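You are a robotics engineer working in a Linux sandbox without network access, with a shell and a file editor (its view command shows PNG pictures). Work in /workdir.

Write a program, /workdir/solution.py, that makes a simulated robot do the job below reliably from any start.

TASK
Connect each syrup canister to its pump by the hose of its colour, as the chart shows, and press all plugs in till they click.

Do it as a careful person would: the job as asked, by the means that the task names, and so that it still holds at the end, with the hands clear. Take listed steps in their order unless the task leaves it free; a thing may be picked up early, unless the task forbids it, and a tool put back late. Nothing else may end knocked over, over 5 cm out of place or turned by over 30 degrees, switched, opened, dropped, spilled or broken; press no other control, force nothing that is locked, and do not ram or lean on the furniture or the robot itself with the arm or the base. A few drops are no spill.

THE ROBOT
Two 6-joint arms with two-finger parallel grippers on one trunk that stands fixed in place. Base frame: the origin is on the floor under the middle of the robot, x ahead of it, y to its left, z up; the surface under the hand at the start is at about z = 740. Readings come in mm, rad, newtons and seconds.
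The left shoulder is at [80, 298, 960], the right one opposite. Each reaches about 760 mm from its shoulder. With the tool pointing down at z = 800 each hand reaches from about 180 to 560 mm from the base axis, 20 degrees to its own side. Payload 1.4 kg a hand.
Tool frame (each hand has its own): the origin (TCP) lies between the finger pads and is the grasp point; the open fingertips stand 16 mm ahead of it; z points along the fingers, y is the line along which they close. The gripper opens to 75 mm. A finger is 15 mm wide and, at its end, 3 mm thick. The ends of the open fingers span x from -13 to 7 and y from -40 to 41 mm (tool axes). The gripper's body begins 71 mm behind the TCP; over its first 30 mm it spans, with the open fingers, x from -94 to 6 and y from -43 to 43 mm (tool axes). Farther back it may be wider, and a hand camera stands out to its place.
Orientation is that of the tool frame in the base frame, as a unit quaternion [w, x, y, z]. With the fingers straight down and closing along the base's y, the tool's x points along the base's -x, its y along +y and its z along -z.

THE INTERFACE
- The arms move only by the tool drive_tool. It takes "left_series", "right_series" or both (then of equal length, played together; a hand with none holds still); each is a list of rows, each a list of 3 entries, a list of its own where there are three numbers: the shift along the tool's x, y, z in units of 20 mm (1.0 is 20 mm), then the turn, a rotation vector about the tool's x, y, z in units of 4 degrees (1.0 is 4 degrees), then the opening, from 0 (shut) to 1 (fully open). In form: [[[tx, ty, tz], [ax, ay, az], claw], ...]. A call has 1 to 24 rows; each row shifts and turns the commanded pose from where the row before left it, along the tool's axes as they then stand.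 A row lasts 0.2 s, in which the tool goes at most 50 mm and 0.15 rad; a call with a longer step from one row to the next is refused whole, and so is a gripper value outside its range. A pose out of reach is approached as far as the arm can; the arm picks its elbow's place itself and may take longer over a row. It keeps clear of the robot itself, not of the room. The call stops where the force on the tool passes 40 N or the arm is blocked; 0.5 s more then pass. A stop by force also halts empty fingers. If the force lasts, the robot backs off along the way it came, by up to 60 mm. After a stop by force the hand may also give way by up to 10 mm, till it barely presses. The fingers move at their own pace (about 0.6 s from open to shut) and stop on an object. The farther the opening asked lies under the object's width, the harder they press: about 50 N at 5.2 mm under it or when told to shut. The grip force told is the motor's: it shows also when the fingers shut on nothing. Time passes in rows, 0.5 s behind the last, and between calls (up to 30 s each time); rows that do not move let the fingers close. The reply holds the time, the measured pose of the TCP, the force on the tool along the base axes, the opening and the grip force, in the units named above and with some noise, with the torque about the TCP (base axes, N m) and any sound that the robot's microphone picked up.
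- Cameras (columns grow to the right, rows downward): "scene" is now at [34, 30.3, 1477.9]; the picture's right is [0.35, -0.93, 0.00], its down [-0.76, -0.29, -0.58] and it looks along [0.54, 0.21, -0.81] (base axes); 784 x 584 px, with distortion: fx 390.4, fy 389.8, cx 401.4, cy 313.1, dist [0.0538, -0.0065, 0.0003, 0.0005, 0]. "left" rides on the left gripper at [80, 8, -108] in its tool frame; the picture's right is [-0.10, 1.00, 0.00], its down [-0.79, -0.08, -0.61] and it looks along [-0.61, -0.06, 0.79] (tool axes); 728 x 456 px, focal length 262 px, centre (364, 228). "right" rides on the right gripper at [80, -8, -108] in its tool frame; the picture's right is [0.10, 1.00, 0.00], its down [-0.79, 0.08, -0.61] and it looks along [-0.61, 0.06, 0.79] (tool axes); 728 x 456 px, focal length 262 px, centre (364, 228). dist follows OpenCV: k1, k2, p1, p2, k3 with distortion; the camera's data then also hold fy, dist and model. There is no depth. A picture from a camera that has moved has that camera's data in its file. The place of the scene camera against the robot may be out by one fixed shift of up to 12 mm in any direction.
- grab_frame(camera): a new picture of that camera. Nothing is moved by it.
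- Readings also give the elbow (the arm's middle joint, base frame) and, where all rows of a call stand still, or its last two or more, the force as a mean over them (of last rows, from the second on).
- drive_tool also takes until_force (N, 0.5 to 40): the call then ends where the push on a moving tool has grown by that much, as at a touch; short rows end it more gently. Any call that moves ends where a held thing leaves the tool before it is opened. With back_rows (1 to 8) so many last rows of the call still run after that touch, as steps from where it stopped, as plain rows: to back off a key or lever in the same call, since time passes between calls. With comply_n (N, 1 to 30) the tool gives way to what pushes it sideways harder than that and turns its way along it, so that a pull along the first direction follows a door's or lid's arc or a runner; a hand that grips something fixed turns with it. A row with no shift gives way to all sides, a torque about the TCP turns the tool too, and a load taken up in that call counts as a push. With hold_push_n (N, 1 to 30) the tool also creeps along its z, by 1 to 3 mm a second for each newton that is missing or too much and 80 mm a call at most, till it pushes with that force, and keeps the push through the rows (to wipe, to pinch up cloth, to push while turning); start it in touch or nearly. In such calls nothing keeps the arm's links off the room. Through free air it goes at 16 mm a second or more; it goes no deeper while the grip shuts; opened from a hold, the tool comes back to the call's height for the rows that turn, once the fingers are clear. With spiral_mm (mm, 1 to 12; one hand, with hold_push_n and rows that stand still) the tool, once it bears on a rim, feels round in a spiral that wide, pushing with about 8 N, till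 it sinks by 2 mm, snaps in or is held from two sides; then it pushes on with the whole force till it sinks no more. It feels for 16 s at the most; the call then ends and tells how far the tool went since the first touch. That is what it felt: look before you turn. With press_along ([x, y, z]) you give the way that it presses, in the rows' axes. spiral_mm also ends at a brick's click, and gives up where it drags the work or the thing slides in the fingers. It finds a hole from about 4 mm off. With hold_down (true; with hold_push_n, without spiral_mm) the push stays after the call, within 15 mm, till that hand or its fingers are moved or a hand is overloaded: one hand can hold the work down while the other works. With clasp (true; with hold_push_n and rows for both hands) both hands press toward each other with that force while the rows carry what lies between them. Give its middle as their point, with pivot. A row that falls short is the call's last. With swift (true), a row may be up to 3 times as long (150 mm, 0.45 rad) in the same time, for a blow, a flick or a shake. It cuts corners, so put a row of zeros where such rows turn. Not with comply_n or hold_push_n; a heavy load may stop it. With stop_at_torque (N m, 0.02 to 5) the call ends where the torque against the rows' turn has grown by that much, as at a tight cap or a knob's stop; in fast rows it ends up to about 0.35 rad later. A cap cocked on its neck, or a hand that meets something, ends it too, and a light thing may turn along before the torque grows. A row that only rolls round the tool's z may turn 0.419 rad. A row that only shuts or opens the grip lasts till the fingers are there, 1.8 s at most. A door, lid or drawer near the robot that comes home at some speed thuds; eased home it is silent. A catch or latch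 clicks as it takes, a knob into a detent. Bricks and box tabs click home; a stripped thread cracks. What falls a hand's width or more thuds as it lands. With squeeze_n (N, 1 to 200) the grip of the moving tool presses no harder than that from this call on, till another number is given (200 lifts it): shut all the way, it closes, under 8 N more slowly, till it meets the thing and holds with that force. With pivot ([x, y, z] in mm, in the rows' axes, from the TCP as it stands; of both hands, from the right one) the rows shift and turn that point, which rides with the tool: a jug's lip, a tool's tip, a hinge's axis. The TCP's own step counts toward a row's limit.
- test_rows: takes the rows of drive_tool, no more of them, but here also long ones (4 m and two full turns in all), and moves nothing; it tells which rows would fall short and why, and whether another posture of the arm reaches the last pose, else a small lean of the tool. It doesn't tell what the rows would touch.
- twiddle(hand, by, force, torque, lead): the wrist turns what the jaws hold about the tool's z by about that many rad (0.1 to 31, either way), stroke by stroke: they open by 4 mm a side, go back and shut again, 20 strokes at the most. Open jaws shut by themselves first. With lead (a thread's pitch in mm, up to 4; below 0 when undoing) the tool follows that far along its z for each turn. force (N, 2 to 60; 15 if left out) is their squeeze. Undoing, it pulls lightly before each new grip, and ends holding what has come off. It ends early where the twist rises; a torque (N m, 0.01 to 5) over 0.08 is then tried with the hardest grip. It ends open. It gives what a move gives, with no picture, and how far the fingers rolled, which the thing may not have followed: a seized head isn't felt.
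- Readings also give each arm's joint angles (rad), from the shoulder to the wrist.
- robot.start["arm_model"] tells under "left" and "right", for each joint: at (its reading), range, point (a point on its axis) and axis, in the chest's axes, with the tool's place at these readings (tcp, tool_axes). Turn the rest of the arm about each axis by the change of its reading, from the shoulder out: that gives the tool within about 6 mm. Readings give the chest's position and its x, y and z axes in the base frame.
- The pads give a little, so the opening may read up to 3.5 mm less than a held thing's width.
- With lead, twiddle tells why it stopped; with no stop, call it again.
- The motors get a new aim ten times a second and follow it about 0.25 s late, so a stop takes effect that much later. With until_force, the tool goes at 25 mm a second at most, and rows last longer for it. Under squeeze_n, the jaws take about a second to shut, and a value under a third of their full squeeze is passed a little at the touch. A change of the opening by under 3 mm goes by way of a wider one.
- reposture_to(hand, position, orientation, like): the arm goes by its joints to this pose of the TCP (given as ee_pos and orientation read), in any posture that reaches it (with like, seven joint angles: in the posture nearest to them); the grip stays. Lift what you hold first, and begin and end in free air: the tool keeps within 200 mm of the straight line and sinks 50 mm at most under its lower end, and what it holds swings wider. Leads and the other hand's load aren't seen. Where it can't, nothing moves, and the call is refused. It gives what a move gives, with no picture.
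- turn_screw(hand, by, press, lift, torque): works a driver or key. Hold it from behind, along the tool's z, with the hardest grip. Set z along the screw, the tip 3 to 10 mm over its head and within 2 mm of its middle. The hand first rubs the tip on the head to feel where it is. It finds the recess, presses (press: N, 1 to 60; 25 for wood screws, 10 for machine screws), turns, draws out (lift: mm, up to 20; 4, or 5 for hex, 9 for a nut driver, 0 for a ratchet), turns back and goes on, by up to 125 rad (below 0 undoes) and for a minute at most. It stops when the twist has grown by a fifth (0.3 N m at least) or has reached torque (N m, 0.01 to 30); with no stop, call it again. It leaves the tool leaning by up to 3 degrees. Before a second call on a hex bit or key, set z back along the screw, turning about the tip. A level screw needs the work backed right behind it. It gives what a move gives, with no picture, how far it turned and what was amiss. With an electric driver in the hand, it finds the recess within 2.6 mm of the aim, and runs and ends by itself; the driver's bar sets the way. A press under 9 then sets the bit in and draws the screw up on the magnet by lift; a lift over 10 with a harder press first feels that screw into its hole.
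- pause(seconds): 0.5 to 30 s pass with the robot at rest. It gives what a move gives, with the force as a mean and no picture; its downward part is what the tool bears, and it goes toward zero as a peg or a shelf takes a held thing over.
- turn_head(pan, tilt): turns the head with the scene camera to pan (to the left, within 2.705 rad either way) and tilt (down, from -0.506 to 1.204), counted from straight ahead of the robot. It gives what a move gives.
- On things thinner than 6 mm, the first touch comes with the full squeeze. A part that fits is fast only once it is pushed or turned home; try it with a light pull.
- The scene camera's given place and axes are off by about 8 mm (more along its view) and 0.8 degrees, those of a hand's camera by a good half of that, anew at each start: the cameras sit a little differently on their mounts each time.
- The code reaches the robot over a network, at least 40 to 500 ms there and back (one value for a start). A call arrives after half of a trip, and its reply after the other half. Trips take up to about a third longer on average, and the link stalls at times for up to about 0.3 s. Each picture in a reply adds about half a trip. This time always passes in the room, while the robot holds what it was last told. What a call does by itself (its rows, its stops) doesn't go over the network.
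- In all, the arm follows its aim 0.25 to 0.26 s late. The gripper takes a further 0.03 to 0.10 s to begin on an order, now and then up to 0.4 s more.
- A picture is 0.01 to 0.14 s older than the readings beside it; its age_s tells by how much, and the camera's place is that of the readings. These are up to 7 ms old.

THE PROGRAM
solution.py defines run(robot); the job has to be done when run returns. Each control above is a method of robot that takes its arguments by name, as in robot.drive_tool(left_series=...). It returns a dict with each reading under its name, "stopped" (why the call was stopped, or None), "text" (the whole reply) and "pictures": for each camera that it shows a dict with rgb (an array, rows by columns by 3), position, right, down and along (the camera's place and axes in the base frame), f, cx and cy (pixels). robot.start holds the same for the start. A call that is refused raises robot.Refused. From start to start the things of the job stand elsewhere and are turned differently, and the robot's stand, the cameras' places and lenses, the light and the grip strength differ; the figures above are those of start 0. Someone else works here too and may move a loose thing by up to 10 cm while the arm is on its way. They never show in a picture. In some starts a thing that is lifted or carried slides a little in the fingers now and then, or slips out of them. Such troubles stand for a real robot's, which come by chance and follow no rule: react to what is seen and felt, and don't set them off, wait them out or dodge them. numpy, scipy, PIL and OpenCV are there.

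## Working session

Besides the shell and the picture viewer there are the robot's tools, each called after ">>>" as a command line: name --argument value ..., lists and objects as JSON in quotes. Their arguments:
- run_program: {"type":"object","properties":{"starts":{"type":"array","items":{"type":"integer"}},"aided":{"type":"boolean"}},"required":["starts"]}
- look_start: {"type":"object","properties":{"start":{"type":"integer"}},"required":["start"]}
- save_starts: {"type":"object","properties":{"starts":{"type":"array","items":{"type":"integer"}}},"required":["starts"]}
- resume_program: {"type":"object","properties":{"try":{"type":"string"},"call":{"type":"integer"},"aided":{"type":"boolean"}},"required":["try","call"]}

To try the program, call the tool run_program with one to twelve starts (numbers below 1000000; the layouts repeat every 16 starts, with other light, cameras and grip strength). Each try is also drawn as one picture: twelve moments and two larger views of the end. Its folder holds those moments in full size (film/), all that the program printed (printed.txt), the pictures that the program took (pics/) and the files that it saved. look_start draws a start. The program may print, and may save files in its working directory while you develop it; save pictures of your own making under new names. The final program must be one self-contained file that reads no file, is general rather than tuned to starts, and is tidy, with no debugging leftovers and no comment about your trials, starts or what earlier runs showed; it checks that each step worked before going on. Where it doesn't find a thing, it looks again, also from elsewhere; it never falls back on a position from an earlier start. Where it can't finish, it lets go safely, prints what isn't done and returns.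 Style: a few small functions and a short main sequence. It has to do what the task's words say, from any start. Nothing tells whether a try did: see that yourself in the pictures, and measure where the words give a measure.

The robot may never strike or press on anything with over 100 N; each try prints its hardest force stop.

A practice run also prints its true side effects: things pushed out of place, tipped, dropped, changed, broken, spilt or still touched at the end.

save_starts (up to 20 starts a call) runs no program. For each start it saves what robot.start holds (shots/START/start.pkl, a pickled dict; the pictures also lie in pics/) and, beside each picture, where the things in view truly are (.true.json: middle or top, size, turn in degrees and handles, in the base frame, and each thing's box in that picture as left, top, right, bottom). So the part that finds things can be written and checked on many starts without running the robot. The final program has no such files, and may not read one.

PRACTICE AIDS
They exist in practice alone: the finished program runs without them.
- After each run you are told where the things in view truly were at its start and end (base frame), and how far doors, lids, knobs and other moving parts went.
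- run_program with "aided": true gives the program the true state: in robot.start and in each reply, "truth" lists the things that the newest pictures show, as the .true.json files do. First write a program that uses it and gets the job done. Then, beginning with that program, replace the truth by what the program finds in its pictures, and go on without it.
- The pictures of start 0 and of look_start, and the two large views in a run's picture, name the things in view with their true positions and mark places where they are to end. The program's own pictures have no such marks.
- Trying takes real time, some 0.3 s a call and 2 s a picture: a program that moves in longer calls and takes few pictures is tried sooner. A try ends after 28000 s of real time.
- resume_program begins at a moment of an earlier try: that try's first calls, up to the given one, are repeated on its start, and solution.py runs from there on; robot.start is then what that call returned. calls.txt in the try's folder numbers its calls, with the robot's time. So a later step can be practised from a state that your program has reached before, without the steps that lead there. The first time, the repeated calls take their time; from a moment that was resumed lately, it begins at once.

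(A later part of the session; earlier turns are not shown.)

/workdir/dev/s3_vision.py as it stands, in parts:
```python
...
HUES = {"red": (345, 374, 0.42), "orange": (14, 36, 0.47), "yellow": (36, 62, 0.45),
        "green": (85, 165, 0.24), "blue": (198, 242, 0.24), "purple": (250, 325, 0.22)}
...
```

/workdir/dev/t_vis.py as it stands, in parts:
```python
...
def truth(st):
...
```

```bash
cd /workdir; cat dev/s3_vision.py
```

```text
from s2_calibration import *

# ---------------------------------------------------------------- hoses and plugs in pictures

# Each colour's range of hue in degrees, and the saturation at which a pixel is half covered by it.
HUES = {"red": (345, 374, 0.42), "orange": (14, 36, 0.47), "yellow": (36, 62, 0.45),
        "green": (85, 165, 0.24), "blue": (198, 242, 0.24), "purple": (250, 325, 0.22)}

# Boxes in the doser's frame, as their lowest and highest corners.
HOUSING = np.array([[-51, -172, -60], [36, 172, 0]])
CANISTERS = np.array([[64, -166, -60], [117, 166, 64]])
RACK = np.array([[36, -195, -60], [135, 195, -45]])
CHART = np.array([[190, -290, -60], [320, 290, 230]])

Plug = namedtuple("Plug", "centre pin quality")


def sight_hits(shot, pixels, doser, box):
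    """Whether the lines of sight pass through a box of the doser."""
    origin, rays = apply(invert(doser), shot.T[:3, 3]), shot.rays(pixels) @ doser[:3, :3] + 1e-9
    ends = (box[:, None] - origin) / rays
    return np.maximum(ends.min(0).max(1), 0) < ends.max(0).min(1)


def colour_cover(rgb):
    """For each colour, how much of each pixel it covers."""
    hue, saturation, value = cv2.split(cv2.cvtColor(rgb.astype(np.float32), cv2.COLOR_RGB2HSV))
    vivid = np.clip((saturation * value - 12) / 10, 0, 1)
    return {colour: np.clip((saturation - half) / 0.25 + 0.5, 0, 1) * vivid * ((hue - low) % 360 < high - low)
            for colour, (low, high, half) in HUES.items()}


def sort_colours(shot, doser, table_outline):
    """Notes where a picture shows hoses, and where it cannot tell: on dark parts and on other coloured things."""
    shot.colours, shot.unclear = colour_cover(shot.rgb), shot.rgb.max(2) < 75
    for colour, cover in shot.colours.items():
        rows, columns = np.nonzero(cover)
        pixels = np.c_[columns, rows]
        spots = shot.on_plane(pixels, doser[2, 3] - DOSER_HEIGHT)
        other = (room_on_table(table_outline, spots) < -60) | sight_hits(shot, pixels, doser, CHART)
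        for box in (CANISTERS, HOUSING - [[0, 0, 0], [0, 0, 1]])[:2 if colour == "blue" else 1]:
            other |= sight_hits(shot, pixels, doser, box + [[-2], [2]])
        shot.unclear[rows, columns] |= other | (cover[rows, columns] > 0.3)
        cover[rows[other], columns[other]] = 0


def find_table(shot, doser):
    """The table top's edges, as rows (a, b, c) with a x + b y + c the distance inward."""
    x, y = np.mgrid[0:1000:5, -1200:1200:5]
    pixels = shot.project(np.stack([x, y, np.full(x.shape, doser[2, 3] - DOSER_HEIGHT)], -1))
    top = cv2.remap(shot.rgb, pixels.astype(np.float32), None, cv2.INTER_LINEAR).astype(np.float32) + 1
    ahead = (abs(x - doser[0, 3] + 100) < 30) & (abs(y - doser[1, 3]) < 150)
    ratio = top / np.median(top[ahead], axis=0)
    alike = (ratio.min(2) > 0.55) & (np.ptp(ratio, axis=2) < 0.09)
    _, labels = cv2.connectedComponents(cv2.morphologyEx(alike.astype(np.uint8), cv2.MORPH_OPEN, np.ones((3, 3))))
    parts = [k for k in np.unique(labels[(abs(x - doser[0, 3] + 20) < 90) & (abs(y - doser[1, 3]) < 400)]) if k]
    surface = np.isin(labels, parts)
    corners = cv2.convexHull(np.c_[x[surface], y[surface]].astype(np.int32))
    corners = cv2.approxPolyDP(corners, 8, True)[:, 0].astype(float)
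    inward = np.array([unit(d) for d in np.roll(corners, -1, 0) - corners]) @ [[0, 1], [-1, 0]]
    return np.c_[inward, -(inward * corners).sum(1)]


def room_on_table(outline, points):
    return (np.asarray(points)[..., :2] @ outline[:, :2].T + outline[:, 2]).min(-1)


RING = np.array([[np.cos(a), np.sin(a)] for a in np.arange(24) * np.pi / 12])
PLUG_SHAPES = [[(GRIP_FRONT, GRIP_RADIUS), (GRIP_BACK, GRIP_RADIUS), (PLUG_BACK, 3.0)],
               [(PLUG_BACK, HOSE_RADIUS), (PLUG_BACK - 6, HOSE_RADIUS)],
               [(GRIP_FRONT, PIN_RADIUS), (PIN_TIP, PIN_RADIUS)]]


def beyond_outline(shot, centre, pin, pixels):
    """How many pixels each pixel lies outside the coloured part of a plug and the start of its hose."""
    sight = centre + GRIP_FRONT * pin - shot.T[:3, 3]
    across = unit(np.cross(pin, sight))
    ring = RING @ [across, np.cross(pin, across)]
    side = unit(np.diff(shot.project([centre, centre + across]), axis=0)[0])
    normals = RING @ [side, [-side[1], side[0]]]
    reach = normals @ pixels.T
    grip, hose, steel = ((reach - (normals @ shot.project(np.vstack([centre + s * pin + r * ring for s, r in shape])).T)
                          .max(1, keepdims=True)).max(0) for shape in PLUG_SHAPES)
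    return np.maximum(np.minimum(grip, hose), -steel if sight @ pin < 0 else -np.inf)


def pin_direction(yaw, dip):
    return heading(yaw) * np.cos(dip) - UP * np.sin(dip)


def resting_height(dip):
    """How high a plug's middle is when it touches the table with its pin dipped so far."""
    return max(s * np.sin(dip) + r * abs(np.cos(dip))
               for s, r in ((PIN_TIP, PIN_RADIUS), (GRIP_FRONT, 6.5), (GRIP_BACK, 6.5)))


class Patch:
    """The pixels of a picture round a plug."""

    def __init__(self, shot, colour, centre):
        self.shot, self.scale = shot, shot.f / max((centre - shot.T[:3, 3]) @ shot.T[:3, 2], 40)
        size = 36 * self.scale * np.linalg.norm(shot.rays(shot.project(centre)))
        self.step = int(size / 28) + 1
        offsets = np.arange(-int(size), int(size) + 1, self.step)
        grid = np.stack(np.meshgrid(offsets, offsets), -1).reshape(-1, 2)
        pixels = (shot.project(centre).astype(int) + grid)[np.hypot(*grid.T) < size]
        pixels = pixels[shot.inside(pixels, 1)]
        at = pixels[:, 1], pixels[:, 0]
        own, unclear, rgb = shot.colours[colour][at], shot.unclear[at], shot.rgb[at].astype(float)
        core, ground = own > 0.7 * own.max(initial=0.1), (own == 0) & ~unclear
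        telling = (own > 0.1) | ~unclear
        if core.sum() > 3 and ground.sum() > 3:
            parts = np.linalg.lstsq(np.c_[np.median(rgb[core], 0), np.median(rgb[ground], 0)], rgb.T, rcond=None)[0]
            own = np.clip((parts[0] / np.maximum(parts.sum(0), 0.1) - 0.5) * 1.5 + 0.5, 0, 1)
        self.pixels, self.cover = pixels[telling], own[telling]

    def outside(self, centre, pin, slip=(0, 0, 0)):
        return beyond_outline(self.shot, centre, pin, self.pixels + np.array(slip[:2]) * self.scale) - slip[2] * self.scale

    def misfit(self, *plug):
        return 0.5 - 0.5 * np.tanh(self.outside(*plug) / (0.7 + 0.3 * self.step)) - self.cover

    def quality(self, *plug):
        """1 where the colour fills the plug's outline and nothing near it, 0 or less where they differ."""
        outside = self.outside(*plug)
        area = 380 * (self.scale / self.step) ** 2
        wrong = (self.misfit(*plug)[outside < 6 * self.scale] ** 2).sum()
        return (self.cover[outside < 0].sum() - wrong) / max((outside < 0).sum(), 0.6 * area)


def fit_plug(shots, colour, guess, table):
    """The plug's pose that best explains its outline in the pictures, resting on the table if they allow that."""
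    patches = [Patch(s, colour, guess.centre) for s in shots]
    slips = np.array([[4, 4, 0.8] if s.camera == "scene" and len(shots) > 1 else [0.4, 0.4, 0.4] for s in shots])

    def residuals(x):
        pin, own = pin_direction(*x[3:5]), x[5:].reshape(-1, 3)
        lift = (x[2] - table - resting_height(x[4])) / 0.5
        rest = lift if len(shots) == 1 else np.sign(lift) * np.sqrt(8 * np.log1p(lift ** 2 / 8))
        lean = np.sign(x[4]) * np.sqrt(2 * np.log1p((x[4] / 0.08) ** 2)) + min(x[4], 0) / 0.1
        return np.concatenate([p.misfit(x[:3], pin, s) for p, s in zip(patches, own)] + [(own / slips).ravel(), [rest, lean]])

    x = np.r_[guess.centre, np.arctan2(guess.pin[1], guess.pin[0]), -np.arcsin(guess.pin[2]), np.zeros(slips.size)]
    x = least_squares(residuals, x, x_scale=np.r_[1, 1, 1, 0.08, 0.08, slips.ravel()], max_nfev=25, ftol=1e-4).x
    pin = pin_direction(*x[3:5])
    return Plug(x[:3], pin, [p.quality(x[:3], pin, s) for p, s in zip(patches, x[5:].reshape(-1, 3))][-1])


def thick_spots(shot, colour, table):
    """The pixels at which a hose of this colour is as thick as a plug."""
    mask = cv2.resize(shot.colours[colour], None, fx=2, fy=2) > 0.45
    radius = cv2.distanceTransform(mask.astype(np.uint8), cv2.DIST_L2, 5) / 2
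    rows, columns = np.nonzero((radius > 1) & (radius >= cv2.dilate(radius, np.ones((5, 5)))))
    pixels = np.c_[columns, rows] / 2 - 0.25
    size = radius[rows, columns] * shot.depth_at(pixels, table + 7) / shot.f
    found = []
    for i in np.argsort(abs(size - 7)):
        if 4.0 < size[i] < 12 and all(np.linalg.norm(pixels[i] - p) > 2.5 * radius[rows[i], columns[i]] for p in found):
            found.append(pixels[i])
    return found


def guess_plug(shot, colour, pixel, table):
    """The best fit in one picture of a plug that shows at this pixel."""
    patch, guesses = Patch(shot, colour, shot.on_plane(pixel, table + 10)), []
    for dip in (0, 0.8):
        middle = shot.on_plane(pixel, table + resting_height(dip) + 3.5 * np.sin(dip))
        pins = [pin_direction(yaw, dip) for yaw in np.arange(16) * np.pi / 8]
        costs = [(patch.misfit(middle + 3.5 * pin, pin) ** 2).sum() for pin in pins]
        pin = pins[np.argmin(costs)]
        guesses.append((min(costs) * (1 + dip / 4), Plug(middle + 3.5 * pin, pin, 0)))
    plug = fit_plug([shot], colour, min(guesses, key=lambda g: g[0])[1], table)
    other = fit_plug([shot], colour, flipped(plug, table), table)
    return max(plug, other, key=lambda p: p.quality)


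def flipped(plug, table):
    pin = unit(plug.pin * [-1, -1, 0])
    return Plug(np.r_[(plug.centre - 5 * plug.pin + 5 * pin)[:2], table + 6.5], pin, 0)


def find_plugs(shot, colour, table, near=None):
    """The loose plugs of a colour in a picture, best first."""
    pixels = thick_spots(shot, colour, table)
    if near is not None:
        pixels = sorted(pixels, key=lambda p: np.linalg.norm(shot.on_plane(p, table + 7) - near))
    plugs = []
    for plug in sorted((guess_plug(shot, colour, p, table) for p in pixels[:5]), key=lambda p: -p.quality):
        if plug.quality > 0.45 and all(np.linalg.norm(plug.centre - p.centre) > 20 for p in plugs):
            plugs.append(plug)
    return plugs
```

```bash
cd /workdir; cat dev/ex6.py; cat dev/ex_common.py; cat dev/t_vis.py dev/t_ov.py dev/t_cal.py; cat shots/8/pics/*scene*.true.json | head -80
```

```text
def grav(k,q):
    T,P,A=k.chain(q)
    masses=[(1.2,(P[1]+P[2])/2,2),(0.9,(P[2]+P[3])/2,3),(0.45,(P[3]+apply(T,k.wrist))/2,4),(0.4,apply(T,k.wrist),5),(0.8,apply(T,[-38,0,-90]),6)]
    return np.array([sum(np.cross(c-P[j],[0,0,-9.81*m])@A[j] for m,c,n in masses if j<n)/1000 for j in range(6)])
def run(robot):
    L, R = Arm(robot,'left'), Arm(robot,'right'); k = Kin2(robot.start,'left')
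    off=np.radians([-0.09,-0.38,-0.38,-1.49,1.55,1.09]); flex=np.radians([0,.04,.21,.17,.84,.08]); gb=np.radians([0,-.02,-.02,.09,.1,0])
    def dq(q): g=grav(k,q); return off+flex*g+gb*np.tanh(g/.1)
    def toread(T): q=k.solve(T); return k.fk(q-dq(q))
    def true(): q=k.solve(L.T); return k.fk(q+dq(q))
    def settle(T,n=2):
        want=toread(T)
        for i in range(n):
            C=L.cmd@inv(L.T)@want; L.send([C]); print('   settle',true()[:3,3]-T[:3,3])
    U=pose(rz(np.radians(.42)),[409.02,23.83,793.6]); H=apply(U,model([56.25,90.85,64.44]))
    def plugs(r,name='yellow'): return [(t['centre'],t['yaw'],t['tilt']) for t in r['truth'] if t['name']==name+' hose plug']
    R.joints(tool([0,0,-1],[-1,0,0],[330,-330,1000])); R.joints(tool([0,.75,-.66],[0,-1,-1],[380,-250,900]))
    a=np.radians(174); pin=np.array([np.cos(a),np.sin(a),0]); c=np.array([280,338,746.5])
    G=grasp_pose(c,pin,[0,0,1],55); G[:3,3]+=pin*-8; G[2,3]=740+18.3+1
    up=lambda T,h: pose(T[:3,:3],T[:3,3]+[0,0,h])
    L.open=.5
    L.joints(toread(up(G,60))); L.line(toread(up(G,8))); settle(up(G,8))

    L.line(toread(up(G,-2)))
    L.open=0; r=L.send([L.cmd]); print(r['left_opening'],r['left_grip_force']); Tg=true()
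    r=snap(robot,'left'); print(plugs(r), Tg[:3,3])
    L.line(toread(up(G,100))); L.joints(toread(tool([0,0,-1],[-1,0,0],[300,300,950])))
    inhand=inv(Tg)@tool(pin,[0,0,1],c+pin*20.5); print(inhand)
    def at(p,az=0): return tool([0,0,-1],[-np.cos(az),-np.sin(az),0],p)@inv(inhand)
    L.joints(toread(at([380,250,900],-.3)))
    L.line(toread(at(H[2]+[0,0,30],-.5)))

    KS=np.array([80,80,80,10,10,10.])
    def jac(q):
        T,P,A=k.chain(q); return np.vstack([np.cross(A,(T@inhand)[:3,3]-P).T/1000,A.T])
    def qsend(qs):
        a=k.solve(L.cmd); P=[]
        for b in qs:
            n=int(np.abs(b-a).max()/.05)+1; P+=[k.fk(a+(b-a)*(i+1)/n) for i in range(n)]; a=b
        return L.send(P)
    def tip(): return (true()@inhand)[:3,3]-H[2]
    fwd=np.array([np.cos(-.5),np.sin(-.5),0]); lat=np.array([-fwd[1],fwd[0],0])
    def tl(): t=tip(); return np.array([t@fwd,t@lat,t[2]])
    T=at(H[2]+fwd*-14+[0,0,5],-.5); L.line(toread(T)); settle(T,2); q0=k.solve(L.cmd)
    q0=q0+k.solve(toread(up(T,-2)))-k.solve(toread(T))
    for F in []:
        q=q0+jac(q0).T@[0,0,-F,0,0,0]/KS; qsend([q]); r=L.send([L.cmd]*4)
        print('F',F,tl(),r['left_ft_force'],'lag',(q-k.solve(L.T))*1000,'tau',jac(k.solve(L.T))[:3].T@r['left_ft_force'],r['left_wrist_torque'])
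    for o in [(0,0),(1.5,0),(3,0),(4.5,0),(-1.5,0),(-3,0),(-4.5,0),(0,1.5),(0,-1.5),(0,3),(0,-3)]:
        T=at(H[2]+fwd*o[0]+lat*o[1]+[0,0,8],-.5); qsend([k.solve(toread(up(T,5)))]); L.line(toread(T))
        want=toread(T)
        for i in range(3): L.send([L.cmd@inv(L.T)@want])
        out=[tl()]; q0=k.solve(L.cmd); dz=k.solve(toread(up(T,-1)))-k.solve(toread(T))
        for h,F in [(4,0),(6,1),(8,3),(11,3)]:
            r=qsend([q0+dz*h+jac(q0).T@[0,0,-F,0,0,0]/KS]); out.append(tl())
        print(o,*out,r['left_ft_force'])
        qsend([q0+dz*8,q0-dz*14])
    r=snap(robot,'left'); print(plugs(r),tip()+H[2])

    T=at(H[2]+[0,0,8],-.5); L.line(toread(T)); settle(T,2); q0=k.solve(L.cmd); dz=k.solve(toread(up(T,-1)))-k.solve(toread(T))
    known=('left','right_','chest','head pan','clock')
    for h,F,Fl in [(6,0,0),(9,2,0),(13,3,0),(15,5,0),(16,7,0),(17,9,0),(18,11,2),(18,13,4),(18,15,6),(18,17,8),(18,19,10),(18,22,13)]:
        q=q0+dz*h+jac(q0).T@np.r_[np.array([0,0,-F])+fwd*Fl,0,0,0]/KS; r=qsend([q])
        print(F,Fl,tl(),r['left_ft_force'],'lead',np.linalg.norm(L.cmd[:3,3]-L.T[:3,3]).round(),np.linalg.norm(rotvec(L.cmd[:3,:3].T@L.T[:3,:3])).round(2),[l for l in r['text'].split('\n') if not l.startswith(known)])
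        if r['stopped']: break
    r=snap(robot,'left'); print(plugs(r),tip()+H[2])
import pickle, time
np.set_printoptions(precision=2, suppress=True, linewidth=200)
class Arm:
    def __init__(s, robot, side):
        s.robot, s.side = robot, side
        s.k = Kin(robot.start, side)
        s.take(robot.start); s.cmd = s.T.copy(); s.open = s.r[side+'_opening']/75
        s.open = min(1, s.open)
    def take(s, r):
        s.r = r; s.T = read_pose(r, s.side); s.q = np.array(r[s.side + '_joint angles'])[J]
    def send(s, poses, **kw):
        while poses:
            rows = []
            for T in poses[:24]:
                D = inv(s.cmd) @ T
                rows.append([list(D[:3, 3] / 20), list(np.degrees(rotvec(D[:3, :3])) / 4), s.open]); s.cmd = T
            poses = poses[24:]
            r = s.robot.drive_tool(**{s.side + '_series': rows}, **kw); s.take(r)
            if r['stopped']: print('STOP', r['stopped']); break
        return r
    def line(s, T, step=30, turn=0.12, **kw):
        d = T[:3, 3] - s.cmd[:3, 3]; w = rotvec(T[:3, :3] @ s.cmd[:3, :3].T)
        n = int(max(np.linalg.norm(d) / step, np.linalg.norm(w) / turn)) + 1
        return s.send([pose(rot(w * i / n) @ s.cmd[:3, :3], s.cmd[:3, 3] + d * i / n) for i in range(1, n + 1)], **kw)
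    def joints(s, T, seed=None):
        a = s.k.ik(s.cmd, s.q); b = s.k.ik(T, s.q if seed is None else seed)
        if a is None: a = s.q
        if b is None: b = s.k.ik(T, np.array([0,.4,1.6,1,1.57,0]))
        if b is None: print('no ik'); return None
        n = 1
        while True:
            P = [s.k.fk(a + (b - a) * i / n) for i in range(n + 1)]
            if all(np.linalg.norm(A[:3,3]-B[:3,3]) < 40 and np.linalg.norm(rotvec(A[:3,:3].T@B[:3,:3])) < .13 for A, B in zip(P, P[1:])): break
            n += 1
        return s.send(P[1:])
    def report(s, tag=''):
        print(tag, 'err', s.T[:3, 3] - s.cmd[:3, 3], np.degrees(rotvec(s.T[:3, :3] @ s.cmd[:3, :3].T)), 'q', s.q, 'F', s.r[s.side+'_ft_force'], 'open', s.r[s.side+'_opening'], 't', s.r['clock'])
LOG = []
def snap(robot, cam, tag=''):
    r = robot.grab_frame(camera=cam); r['tag'] = tag; LOG.append(r)
    return r
def dump():
    pickle.dump(LOG, open('log.pkl', 'wb'))
from t_cal import *
from s3_vision import *
import json,glob
def truth(st):
    T={}
    for f in glob.glob(f'../shots/{st}/pics/*.true.json'):
        for t in json.load(open(f))['things']: T[(t['name'],tuple(t['centre']))]=t
    out=[]
    for t in T.values():
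        if t['name'].endswith('plug'):
            c=np.array(t['centre']); h=[u for u in T.values() if u['name']+' plug'==t['name']]
            pin=heading(np.radians(t['yaw']+90))
            if h and (c-h[0]['centre'])@pin<0: pin=-pin
            out.append((t['name'].split()[0],c,pin,t['tilt']))
    return out
if __name__=='__main__':
  for st in [8,13,6]:
    c,shots=load(st); outline=find_table(shots[0],c.doser); print(outline); TR=truth(st)
    t=time.time()
    for s in shots: sort_colours(s,c.doser,outline)
    print('sort',(time.time()-t)/len(shots))
    for col in HUES:
        t=time.time(); ps=find_plugs(shots[0],col,c.table); dt=time.time()-t
        for p in ps:
            tr=min([t for t in TR if t[0]==col],key=lambda t:np.linalg.norm(t[1]-p.centre),default=None)
            if tr is None or np.linalg.norm(tr[1]-p.centre)>40: print(st,col,'no truth',p); continue
            good=[s for s in shots[1:] if s.inside(s.project(p.centre),30) and s.project(p.centre)[1]<200 and np.linalg.norm(s.T[:3,3]-p.centre)<400 and len(s.marks)>5 and Patch(s,col,p.centre).quality(p.centre,p.pin)>0][:6]
            ang=lambda a,b:np.degrees(np.arctan2(np.cross(a,b)[2],a@b)).round(0)
            print(st,col,tr[1],tr[3],'scene',p.centre-tr[1],ang(p.pin,tr[2]),np.degrees(-np.arcsin(p.pin[2])).round(),round(p.quality,2),'%.2fs'%dt,end=' ')
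            if len(good)>1:
                t=time.time(); q=fit_plug(good,col,p,c.table); print('multi',len(good),q.centre-tr[1],'h',(q.centre[2]-c.table).round(1),ang(q.pin,tr[2]),np.degrees(-np.arcsin(q.pin[2])).round(),round(q.quality,2),'%.2fs'%(time.time()-t),end='')
            print()
from t_vis import *
def overlay(s,col,p,size=200,half=32):
    sc=s.f/((p.centre-s.T[:3,3])@s.T[:3,2]); c=s.project(p.centre); k=size/(2*half*sc)
    g=(np.mgrid[:size,:size][::-1].transpose(1,2,0)-size/2)/k+c
    im=cv2.remap(np.ascontiguousarray(s.rgb[...,::-1]),g.astype(np.float32),None,cv2.INTER_CUBIC)
    m=(beyond_outline(s,p.centre,p.pin,g.reshape(-1,2)).reshape(size,size)<0).astype(np.uint8)
    pa=Patch(s,col,p.centre); full=np.full(s.rgb.shape[:2],.3,np.float32)
    for dx in range(pa.step):
        for dy in range(pa.step): full[np.minimum(pa.pixels[:,1]+dy-pa.step//2,full.shape[0]-1),np.minimum(pa.pixels[:,0]+dx-pa.step//2,full.shape[1]-1)]=pa.cover
    cov=cv2.remap(full,g.astype(np.float32),None,cv2.INTER_LINEAR); cov=np.repeat((cov*255).astype(np.uint8)[...,None],3,2)
    for i in (im,cov):
        cv2.drawContours(i,cv2.findContours(m,cv2.RETR_LIST,cv2.CHAIN_APPROX_NONE)[0],-1,(255,0,255),1)
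        cv2.circle(i,tuple(((s.project(p.centre+PIN_TIP*p.pin)-c)*k+size/2).astype(int)),2,(0,0,255),-1)
    return im,cov
def grid(ims,cols):
    ims=ims+[ims[0]*0]*(-len(ims)%cols); return np.vstack([np.hstack(ims[i:i+cols]) for i in range(0,len(ims),cols)])
if __name__=='__main__':
  ims=[]
  for st in [8,13,6]:
    c,shots=load(st); outline=find_table(shots[0],c.doser); TR=truth(st)
    for s in shots: sort_colours(s,c.doser,outline)
    n=0
    for col in HUES:
        for p in find_plugs(shots[0],col,c.table):
            good=sorted([s for s in shots[1:] if s.inside(s.project(p.centre),30) and s.project(p.centre)[1]<200 and np.linalg.norm(s.T[:3,3]-p.centre)<400 and len(s.marks)>5 and Patch(s,col,p.centre).quality(p.centre,p.pin)>0],key=lambda s:np.linalg.norm(s.T[:3,3]-p.centre))[:4]
            if len(good)>2 and n<3:
                q=fit_plug(good,col,p,c.table); n+=1; print(st,col,np.degrees(-np.arcsin(q.pin[2])).round(),round(q.quality,2),np.degrees(-np.arcsin(p.pin[2])).round(),round(p.quality,2))
                for s in good[:3]: ims+=overlay(s,col,q)
                ims+=overlay(shots[0],col,p)
  cv2.imwrite('/tmp/m.png',grid(ims,8))
from s2_calibration import *
import pickle,time,sys
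np.set_printoptions(precision=2,suppress=True,linewidth=200)
def load(st,n=99,tips=True,verbose=False):
    L=pickle.load(open(f'../runs/003_start{st}/log.pkl','rb')); start=L[-1]
    c=Calibration(start); sc=Shot('scene',L[0]['pictures']['scene']); c.begin(find_doser(sc)); c.learn(sc)
    allshots=[sc]
    for side in SIDES:
        shots=[]; prev=None
        for g in [g for g in L[1:-1] if g['side']==side]:
            q1=g['read'][side+'_joint angles'][0]; play=0 if prev is None else -np.radians(.1)*np.sign(q1-prev); prev=q1
            s=Shot(side,g['pictures'][side],play); shots.append(s)
            t=time.time()
            if len(shots)<=n: ok=c.learn(s)
            else: c.match(s)
            if verbose: print(side,s.marks,round(time.time()-t,2))
            if len(shots)==min(n,7) and tips: c.learn_fingertips(side,shots)
        allshots+=shots
    c.refit()
    for s in allshots: c.place(s)
    return c,allshots
def report(c,shots):
    e=[];e2=[]
    for s in shots:
        if len(s.marks)<3: continue
        T,_=c.camera(s.camera,s.read,s.play); P=apply(c.doser,MARKS[s.marks])
        e+=list(np.linalg.norm(s.pixels-s.project(P,T),axis=1)); e2+=list(np.linalg.norm(s.pixels-s.project(P),axis=1))
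    print('marks',len(e),'model px 50/90',np.percentile(e,[50,90]),'placed',np.percentile(e2,[50,90]),'doser',c.x[:3],np.degrees(c.x[3]).round(2),'scene',c.x[4:7],np.degrees(c.x[7:10]))
    for s in SIDES:
        m=c.x[c.MOUNT[s]]; print('  ',s,m[:3],np.degrees(m[3:]),'off',np.degrees(c.x[c.OFFSET[s]]),'sag',np.degrees(c.x[c.SAG[s]]),end=' ')
        if s in c.fingertips: sh,px=c.fingertips[s]; print('tips',(px-sh.project(c.FINGERTIPS,c.mounted(s,c.mount[s]))).ravel(),end='')
        print()
if __name__=='__main__':
    for st in [8,13,6]:
        for tips in (False,True):
            c,shots=load(st,tips=tips,verbose=st==8 and tips); report(c,shots)
{"time_s": 0.0, "things": [{"name": "yellow hose", "centre": [425.0, 362.0, 743.0], "corners": [[298.0, 336.0, 746.0], [545.0, 310.0, 746.0], [545.0, 310.0, 746.0], [298.0, 336.0, 746.0]], "top_z": 746.0, "box": [266, 272, 297, 339]}, {"name": "yellow hose plug", "centre": [280.0, 338.0, 746.0], "size": [14.0, 14.0, 41.0], "yaw": -96.0, "tilt": 90, "foot_top_z": [737.0, 756.0], "box": [274, 338, 284, 355]}, {"name": "yellow hose plug", "centre": [563.0, 308.0, 746.0], "size": [14.0, 14.0, 41.0], "yaw": -96.0, "tilt": 90, "foot_top_z": [737.0, 756.0]}, {"name": "orange hose", "centre": [393.0, -410.0, 743.0], "corners": [[263.0, -407.0, 746.0], [263.0, -407.0, 746.0], [501.0, -339.0, 746.0], [501.0, -339.0, 746.0]], "top_z": 746.0, "box": [554, 288, 608, 377]}, {"name": "orange hose plug", "centre": [245.0, -412.0, 746.0], "size": [14.0, 14.0, 41.0], "yaw": -74.0, "tilt": 90, "foot_top_z": [737.0, 756.0], "box": [598, 377, 610, 396]}, {"name": "orange hose plug", "centre": [519.0, -334.0, 746.0], "size": [14.0, 14.0, 41.0], "yaw": -74.0, "tilt": 90, "foot_top_z": [737.0, 756.0]}, {"name": "green hose", "centre": [525.0, -246.0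, 745.0], "corners": [[413.0, -183.0, 749.0], [653.0, -230.0, 746.0], [653.0, -230.0, 746.0], [413.0, -183.0, 749.0]], "top_z": 749.0, "box": [495, 280, 532, 311]}, {"name": "green hose plug", "centre": [395.0, -179.0, 747.0], "size": [14.0, 14.0, 41.0], "yaw": -101.0, "tilt": 85, "foot_top_z": [736.0, 758.0], "box": [490, 311, 497, 326]}, {"name": "green hose plug", "centre": [671.0, -233.0, 746.0], "size": [14.0, 14.0, 41.0], "yaw": -101.0, "tilt": 90, "foot_top_z": [737.0, 756.0]}, {"name": "red hose", "centre": [450.0, 472.0, 743.0], "corners": [[323.0, 445.0, 746.0], [570.0, 421.0, 746.0], [570.0, 421.0, 746.0], [323.0, 445.0, 746.0]], "top_z": 746.0, "box": [228, 248, 276, 327]}, {"name": "red hose plug", "centre": [304.0, 447.0, 746.0], "size": [14.0, 14.0, 41.0], "yaw": -96.0, "tilt": 90, "foot_top_z": [737.0, 756.0], "box": [233, 327, 242, 342]}, {"name": "red hose plug", "centre": [588.0, 419.0, 746.0], "size": [14.0, 14.0, 41.0], "yaw": -96.0, "tilt": 90, "foot_top_z": [737.0, 756.0], "box": [273, 238, 281, 251]}, {"name": "blue hose", "centre": [358.0, 263.0, 743.0], "corners": [[242.0, 205.0, 746.0], [242.0, 205.0, 746.0], [487.0, 245.0, 746.0], [487.0, 245.0, 746.0]], "top_z": 746.0, "box": [298, 277, 333, 365]}, {"name": "blue hose plug", "centre": [224.0, 202.0, 746.0], "size": [14.0, 14.0, 41.0], "yaw": -81.0, "tilt": 90, "foot_top_z": [737.0, 756.0], "box": [327, 365, 334, 383]}, {"name": "blue hose plug", "centre": [505.0, 248.0, 746.0], "size": [14.0, 14.0, 41.0], "yaw": -81.0, "tilt": 90, "foot_top_z": [737.0, 756.0], "box": [330, 265, 336, 279]}, {"name": "purple hose", "centre": [401.0, -185.0, 743.0], "corners": [[303.0, -99.0, 746.0], [530.0, -200.0, 746.0], [530.0, -200.0, 746.0], [303.0, -99.0, 746.0]], "top_z": 746.0, "box": [460, 275, 514, 351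]}]}
```

View /workdir/start0/pics/000_scene.png

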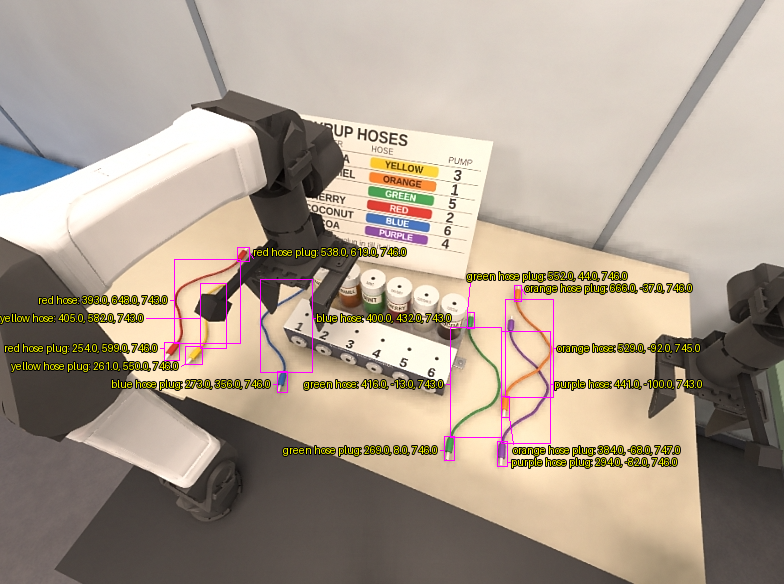

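```bash
cd /workdir/dev; cat t_scene.py; python3 - <<'E'
from t_vis import *
D=[(409,242),(399,227),(402,121),(395,274),(420,231),(353,63),(418,-80),(476,226),(406,10),(348,171),(444,272),(445,234),(402,227),(404,12),(412,28),(453,279)]
for st in range(16):
    T=truth(st); print(st,D[st])
    for col in HUES:
        print('   ',col,[(tuple(int(v) for v in t[1]),int(np.degrees(np.arctan2(t[2][1],t[2][0]))),t[3]) for t in sorted([t for t in T if t[0]==col],key=lambda t:t[1][0])])
E
```

```text
from t_ov import *
ims=[];big=[]
for st in range(16):
    start=pickle.load(open(f'../shots/{st}/start.pkl','rb')); c=Calibration(start); sc=Shot('scene',start['pictures']['scene'])
    c.begin(find_doser(sc)); ok=c.learn(sc); outline=find_table(sc,c.doser); sort_colours(sc,c.doser,outline); TR=truth(st)
    im=np.ascontiguousarray(sc.rgb[...,::-1]).copy(); line=''
    for col in HUES:
        im[sc.colours[col]>.2]=255
        for p in find_plugs(sc,col,c.table):
            a,b=sc.project([p.centre,p.centre+35*p.pin]).astype(int); cv2.arrowedLine(im,tuple(a),tuple(b),(255,0,255),1,tipLength=.3)
            tr=min([t for t in TR if t[0]==col],key=lambda t:np.linalg.norm(t[1]-p.centre),default=None)
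            if tr is None or np.linalg.norm(tr[1]-p.centre)>50: line+=f' {col[:3]}?{p.quality:.2f}'; continue
            line+=' %s %d/%d/%.2f'%(col[:3],np.degrees(np.arctan2(np.cross(p.pin,tr[2])[2],p.pin@tr[2])+c.x[3]),np.degrees(-np.arcsin(p.pin[2])),p.quality)
    v,u=np.mgrid[:584,:784]; r=room_on_table(outline,sc.on_plane(np.stack([u,v],-1),c.table)); im[abs(r)<2]=(0,0,255)
    for box in [CHART]:
        for p in itertools.product(*box.T): cv2.circle(im,tuple(sc.project(apply(c.doser,p)).astype(int)),3,(255,0,0),-1)
    print(st,ok,len(sc.marks),line); ims.append(im[70:500,60:760])
cv2.imwrite('/tmp/m.png',cv2.resize(grid(ims,4),None,fx=.72,fy=.72,interpolation=cv2.INTER_AREA))
0 (409, 242)
    red [((254, 599, 746), -176, 90), ((538, 619, 746), 4, 90)]
    orange [((384, -68, 747), -173, 90), ((666, -37, 746), 7, 90)]
    yellow [((261, 550, 746), 177, 90), ((546, 537, 746), -3, 90)]
    green [((269, 8, 746), -173, 90), ((552, 44, 746), 7, 90)]
    blue [((273, 356, 746), -164, 90)]
    purple [((294, -82, 746), -172, 90)]
1 (399, 227)
    red [((275, 581, 746), -175, 90), ((559, 605, 746), 5, 90)]
    orange [((227, -126, 746), -179, 90), ((512, -123, 747), 0, 90)]
    yellow [((344, 405, 746), -162, 90)]
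    green [((254, 28, 746), 178, 90), ((539, 16, 746), -2, 90)]
    blue [((235, 418, 746), -175, 90)]
    purple [((316, -115, 746), 177, 90), ((601, -128, 746), -2, 90)]
2 (402, 121)
    red [((236, 441, 746), -178, 90), ((530, 475, 748), 18, 82)]
    orange [((259, -332, 746), -160, 90), ((527, -235, 746), 20, 90)]
    yellow [((318, 324, 746), 166, 90)]
    green [((325, -110, 746), 165, 90), ((602, -180, 746), -14, 90)]
    blue [((312, 389, 747), -168, 91), ((579, 407, 746), -4, 90)]
    purple [((381, -151, 752), -179, 95)]
3 (395, 274)
    red [((299, 686, 746), 168, 90), ((578, 628, 746), -12, 90)]
    orange [((248, -105, 746), 173, 90), ((528, -136, 748), -4, 86)]
    yellow [((291, 569, 746), -178, 90), ((575, 578, 746), 2, 90)]
    green [((235, 116, 746), 160, 90), ((502, 16, 746), -20, 90)]
    blue [((248, 409, 746), -166, 90), ((525, 478, 746), 14, 90)]
    purple []
4 (420, 231)
    red [((245, 564, 746), 178, 90), ((530, 554, 746), -2, 90)]
    orange [((302, -214, 746), -168, 90), ((581, -156, 746), 12, 90)]
    yellow [((357, 402, 747), -165, 90), ((633, 477, 746), 14, 90)]
    green [((261, 128, 746), 154, 90), ((517, 3, 746), -26, 90)]
    blue [((222, 421, 746), -173, 90), ((505, 456, 746), 7, 90)]
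    purple []
5 (353, 63)
    red [((250, 465, 746), 177, 90), ((535, 447, 746), -3, 90)]
    orange [((261, -316, 746), -178, 90), ((545, -305, 746), 2, 90)]
    yellow [((176, 386, 746), -180, 90), ((462, 389, 746), 0, 90)]
    green [((306, -211, 746), -166, 90), ((582, -141, 746), 14, 90)]
    blue [((198, 325, 746), -175, 90), ((482, 352, 746), 5, 90)]
    purple []
6 (418, -80)
    red [((241, 311, 746), 173, 90), ((524, 276, 746), -7, 90)]
    orange [((295, -468, 746), -171, 90), ((577, -424, 746), 9, 90)]
    yellow [((352, 146, 747), -178, 85), ((636, 146, 746), 0, 90)]
    green [((283, -275, 747), -166, 90)]
    blue [((233, 81, 746), -165, 90), ((508, 157, 746), 16, 90)]
    purple [((377, -326, 746), 158, 90)]
7 (476, 226)
    red [((401, 644, 746), 170, 90), ((682, 597, 746), -10, 90)]
    orange [((387, -213, 746), -162, 90), ((659, -127, 746), 18, 90)]
    yellow [((306, 545, 746), 178, 90), ((591, 535, 746), -2, 90)]
    green [((408, 10, 747), 167, 90), ((685, -55, 746), -13, 90)]
    blue [((290, 443, 746), 174, 90)]
    purple [((321, 34, 746), 167, 90)]
8 (406, 10)
    red [((304, 447, 746), 174, 90), ((588, 419, 746), -6, 90)]
    orange [((245, -412, 746), -164, 90), ((519, -334, 746), 16, 90)]
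    yellow [((280, 338, 746), 174, 90), ((563, 308, 746), -6, 90)]
    green [((395, -179, 747), 169, 85), ((671, -233, 746), -11, 90)]
    blue [((224, 202, 746), -171, 90), ((505, 248, 746), 9, 90)]
    purple []
9 (348, 171)
    red [((234, 558, 746), -173, 90), ((517, 594, 746), 7, 90)]
    orange [((285, -282, 746), -166, 90), ((561, -212, 746), 14, 90)]
    yellow [((175, 456, 746), -180, 90), ((460, 456, 746), 0, 90)]
    green [((248, -7, 746), 164, 90), ((522, -86, 746), -16, 90)]
    blue [((212, 285, 746), -164, 90), ((486, 363, 746), 16, 90)]
    purple []
10 (444, 272)
    red [((312, 624, 746), -163, 90), ((584, 707, 746), 17, 90)]
    orange [((408, -186, 746), -162, 90), ((678, -96, 746), 18, 90)]
    yellow [((384, 444, 746), -160, 90)]
    green [((268, 26, 746), -177, 90), ((553, 43, 746), 3, 90)]
    blue [((280, 536, 746), -179, 90)]
    purple [((299, -49, 746), -172, 90), ((581, -7, 746), 8, 90)]
11 (445, 234)
    red [((283, 627, 746), 170, 90), ((564, 578, 746), -10, 90)]
    orange [((405, -201, 746), -170, 90), ((686, -153, 746), 10, 90)]
    yellow [((275, 540, 746), -180, 90), ((560, 540, 746), 0, 90)]
    green [((436, 36, 747), 157, 90), ((698, -83, 746), -26, 90)]
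    blue [((316, 316, 746), -161, 90), ((585, 410, 746), 18, 90)]
    purple []
12 (402, 227)
    red [((324, 637, 746), -180, 90), ((609, 636, 746), 0, 90)]
    orange [((353, 28, 746), 162, 90), ((624, -61, 746), -18, 90)]
    yellow [((301, 540, 746), 172, 90), ((583, 501, 746), -8, 90)]
    green [((312, 87, 746), 162, 90), ((582, -1, 746), -18, 90)]
    blue [((220, 390, 746), -169, 90), ((500, 443, 746), 11, 90)]
    purple []
13 (404, 12)
    red [((240, 319, 746), -165, 90), ((515, 394, 746), 14, 90)]
    orange [((267, -329, 746), 176, 90), ((559, -396, 746), -25, 90)]
    yellow [((369, 266, 747), 174, 90), ((654, 246, 746), -3, 90)]
    green [((297, -174, 746), -176, 90), ((581, -153, 746), 4, 90)]
    blue [((277, 247, 746), -177, 90)]
    purple [((367, -259, 746), 176, 90)]
14 (412, 28)
    red [((351, 309, 746), -159, 90)]
    orange [((249, -317, 746), -177, 90), ((534, -304, 746), 3, 90)]
    yellow [((250, 398, 746), -179, 90), ((534, 413, 751), 2, 90)]
    green [((279, -124, 746), 178, 90), ((564, -133, 746), -2, 90)]
    blue [((229, 338, 746), 178, 90), ((521, 340, 747), 6, 90)]
    purple [((341, -157, 746), 168, 90)]
15 (453, 279)
    red [((313, 639, 746), -166, 90), ((590, 706, 746), 14, 90)]
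    orange [((339, -108, 746), 173, 90), ((622, -141, 746), -7, 90)]
    yellow [((299, 578, 746), -178, 90)]
    green [((429, 74, 746), 179, 90), ((714, 67, 746), -1, 90)]
    blue [((272, 414, 746), -167, 90), ((550, 476, 746), 13, 90)]
    purple [((318, -51, 746), -172, 90)]
```

```bash
cd /workdir; cat dev/ex1.py | head -60; ls runs/009_start8 runs/009_start8/pics | head -40; cat runs/009_start8/printed.txt | head -70
```

```text
def run(robot):
    L, R = Arm(robot, 'left'), Arm(robot, 'right')
    r = L.line(tool([0,0,-1],[-1,0,0],[263,420,1012])); print(r['text']); print(r.keys(), r['pictures'].keys()); L.report()
    for i in range(3):
        r = L.send([L.cmd]); L.report('still')
    r = L.joints(tool([0,0,-1],[-1,0,0],[400,230,900])); L.report()
    r = snap(robot,'left'); print(r['text']); print(r.keys())
    L.line(tool([0,0,-1],[-1,0,0],[400,250,835])); L.report(); snap(robot,'left')
    L.line(tool([0,0,-1],[-1,0,0],[340,250,830])); L.report(); snap(robot,'left')
    L.line(tool([0,0,-1],[-1,0,0],[340,250,920])); L.report()
    L.line(tool([0.3,0,-1],[-1,0,0],[490,250,920])); L.report(); snap(robot,'left')
    L.line(tool([-0.4,0,-1],[-1,0,0],[370,250,890])); L.report(); snap(robot,'left')
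    L.line(tool([0,0,-1],[-1,0,0],[300,540,890])); L.report(); snap(robot,'left')
    L.line(tool([0,0,-1],[-1,0,0],[300,540,785])); L.report(); snap(robot,'left')
    L.line(tool([-.6,0,-1],[-1,0,0],[270,540,785])); L.report(); snap(robot,'left')
    L.line(tool([0,0,-1],[-1,0,0],[300,400,950])); L.report()
    snap(robot,'scene')
    # the hands look at each other
    L.joints(tool([0,0,-1],[-1,0,0],[300,100,950])); L.report()
    R.joints(tool([0,0,-1],[-1,0,0],[300,-250,1000])); R.report()
    R.joints(tool([0,.7,-.7],[0,-1,0],[300,-100,1000])); R.report(); snap(robot,'right'); snap(robot,'scene')
    L.joints(tool([0,0,-1],[-1,-1,0],[300,100,950])); L.report(); snap(robot,'right')
    L.joints(tool([0,0,-1],[-1,1,0],[300,100,950])); L.report(); snap(robot,'right')
    L.open = 0.18; L.send([L.cmd]); L.report(); snap(robot,'right'); snap(robot,'left')
    dump()
runs/009_start8:
calls.txt
film
film.png
pics
printed.txt
solution.py

runs/009_start8/pics:
000_left.json
000_left.png
000_right.json
000_right.png
000_scene.json
000_scene.png
011_left.json
011_left.png
149_left.json
149_left.png
167_left.json
167_left.png
   settle [-0.53 -0.74 -0.77]
   settle [-0.35  0.18 -0.87]
11.8 55.1
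[([279.0, 334.0, 747.0], -97.0, 91), ([563.0, 308.0, 746.0], -96.0, 90)] [292.62 336.65 758.55]
[[ 0.57 -0.    0.82 20.26]
 [ 0.    1.    0.    0.06]
 [-0.82  0.    0.57 28.92]
 [ 0.    0.    0.    1.  ]]
   settle [-0.39  0.16 -0.61]
   settle [-0.29  0.35 -0.88]
(0, 0) [-1.32  1.22  6.58] [0.2  0.87 4.62] [0.17 0.71 1.67] [-0.29  0.21 -0.21] [ 0.1   0.07 -1.36] [-0.5, 0.5, 4.1]
(1.5, 0) [ 1.18 -0.33  7.55] [ 3.65 -1.24  7.62] [-0.06  0.08  1.65] [ 0.18  0.83 -0.16] [ 0.22  1.   -1.55] [-2.4, 0.7, 4.1]
(3, 0) [ 2.07 -0.2   7.03] [ 3.15 -0.87  4.3 ] [ 3.21 -0.54  3.39] [ 3.09 -0.52  2.37] [4.15 0.09 2.33] [-3.8, 2.2, 7.7]
(4.5, 0) [4.75 0.   7.39] [ 4.99 -0.15  3.86] [4.52 0.25 2.93] [4.22 0.36 2.47] [ 4.6  -0.77  2.17] [-4.7, 3.3, 8.2]
(-1.5, 0) [-0.8   0.1   8.01] [-1.98  0.39  4.29] [-2.04  0.93  3.07] [-1.95  0.18  1.89] [-0.11 -0.15 -0.74] [-0.2, 0.3, 3.6]
(-3, 0) [-2.45  0.31  7.75] [-3.08  0.36  4.76] [-3.56  0.03  3.46] [-3.29 -0.27  2.51] [-0.35 -0.59 -0.35] [-0.9, 1.5, 4.3]
(-4.5, 0) [-3.78 -0.99  7.97] [-3.71 -1.6   4.47] [-4.32  0.1   3.17] [-4.26  0.01  2.68] [-2.68 -0.1   2.13] [-1.4, 1.2, 5.2]
(0, 1.5) [-0.57  1.6   6.65] [0.79 1.39 6.19] [-0.68  2.01  2.1 ] [-0.16  1.53 -0.24] [-0.16  1.03 -1.31] [-0.5, -0.4, 4.0]
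(0, -1.5) [ 0.09 -1.45  7.85] [ 1.14 -1.12  4.26] [-0.33 -2.11  2.97] [-0.51 -1.71  2.39] [-0.16  0.5  -3.89] [-1.1, 0.5, 5.4]
(0, 3) [0.03 3.07 7.65] [0.41 2.7  4.06] [-0.7   3.56  2.91] [-1.03  3.41  2.3 ] [-0.36  1.03 -1.27] [-2.2, 1.6, 4.7]
(0, -3) [ 1.04 -4.06  8.03] [ 1.14 -4.52  4.53] [ 0.22 -4.05  3.07] [-0.26 -5.02  2.49] [ 0.77 -3.49  2.68] [-3.3, 2.8, 5.9]
[([402.0, 45.0, 836.0], -96.0, 1), ([528.0, 275.0, 756.0], 67.0, 44)] [406.02  48.96 812.15]
   settle [-0.04  0.24 -0.89]
   settle [-0.64 -0.78 -1.09]
0 0 [ 0.8  -0.43  1.81] [-4.8, 3.7, 9.7] lead 1.0 0.01 []
2 0 [-0.13  0.24 -0.32] [-0.3, -0.9, 2.1] lead 18.0 0.05 []
3 0 [-0.22  0.38 -3.98] [-1.1, 1.6, 6.3] lead 26.0 0.08 []
5 0 [-0.58  1.36 -5.26] [-0.6, -0.2, 6.8] lead 43.0 0.14 []
7 0 [-0.76  0.99 -6.21] [-1.0, 1.8, 10.2] lead 60.0 0.19 []
9 0 [-1.5   0.54 -7.29] [-0.3, 1.1, 11.3] lead 75.0 0.24 []
11 2 [ -1.51   1.21 -11.37] [-1.7, 0.7, 10.8] lead 73.0 0.24 ['heard: snap']
13 4 [ -1.3    1.45 -11.38] [-2.3, 1.3, 11.7] lead 73.0 0.24 []
15 6 [ -1.     1.73 -11.58] [-4.0, 1.4, 13.6] lead 73.0 0.24 []
17 8 [ -0.91   1.78 -11.77] [-6.8, 3.1, 16.6] lead 74.0 0.24 []
19 10 [ -0.91   1.85 -12.02] [-12.0, 5.6, 18.3] lead 73.0 0.24 []
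22 13 [ -0.75   2.17 -11.93] [-9.6, 5.6, 19.2] lead 74.0 0.24 []
[([405.0, 48.0, 808.0], -96.0, 0), ([534.0, 286.0, 755.0], 68.0, 48)] [409.2   54.22 781.67]
```

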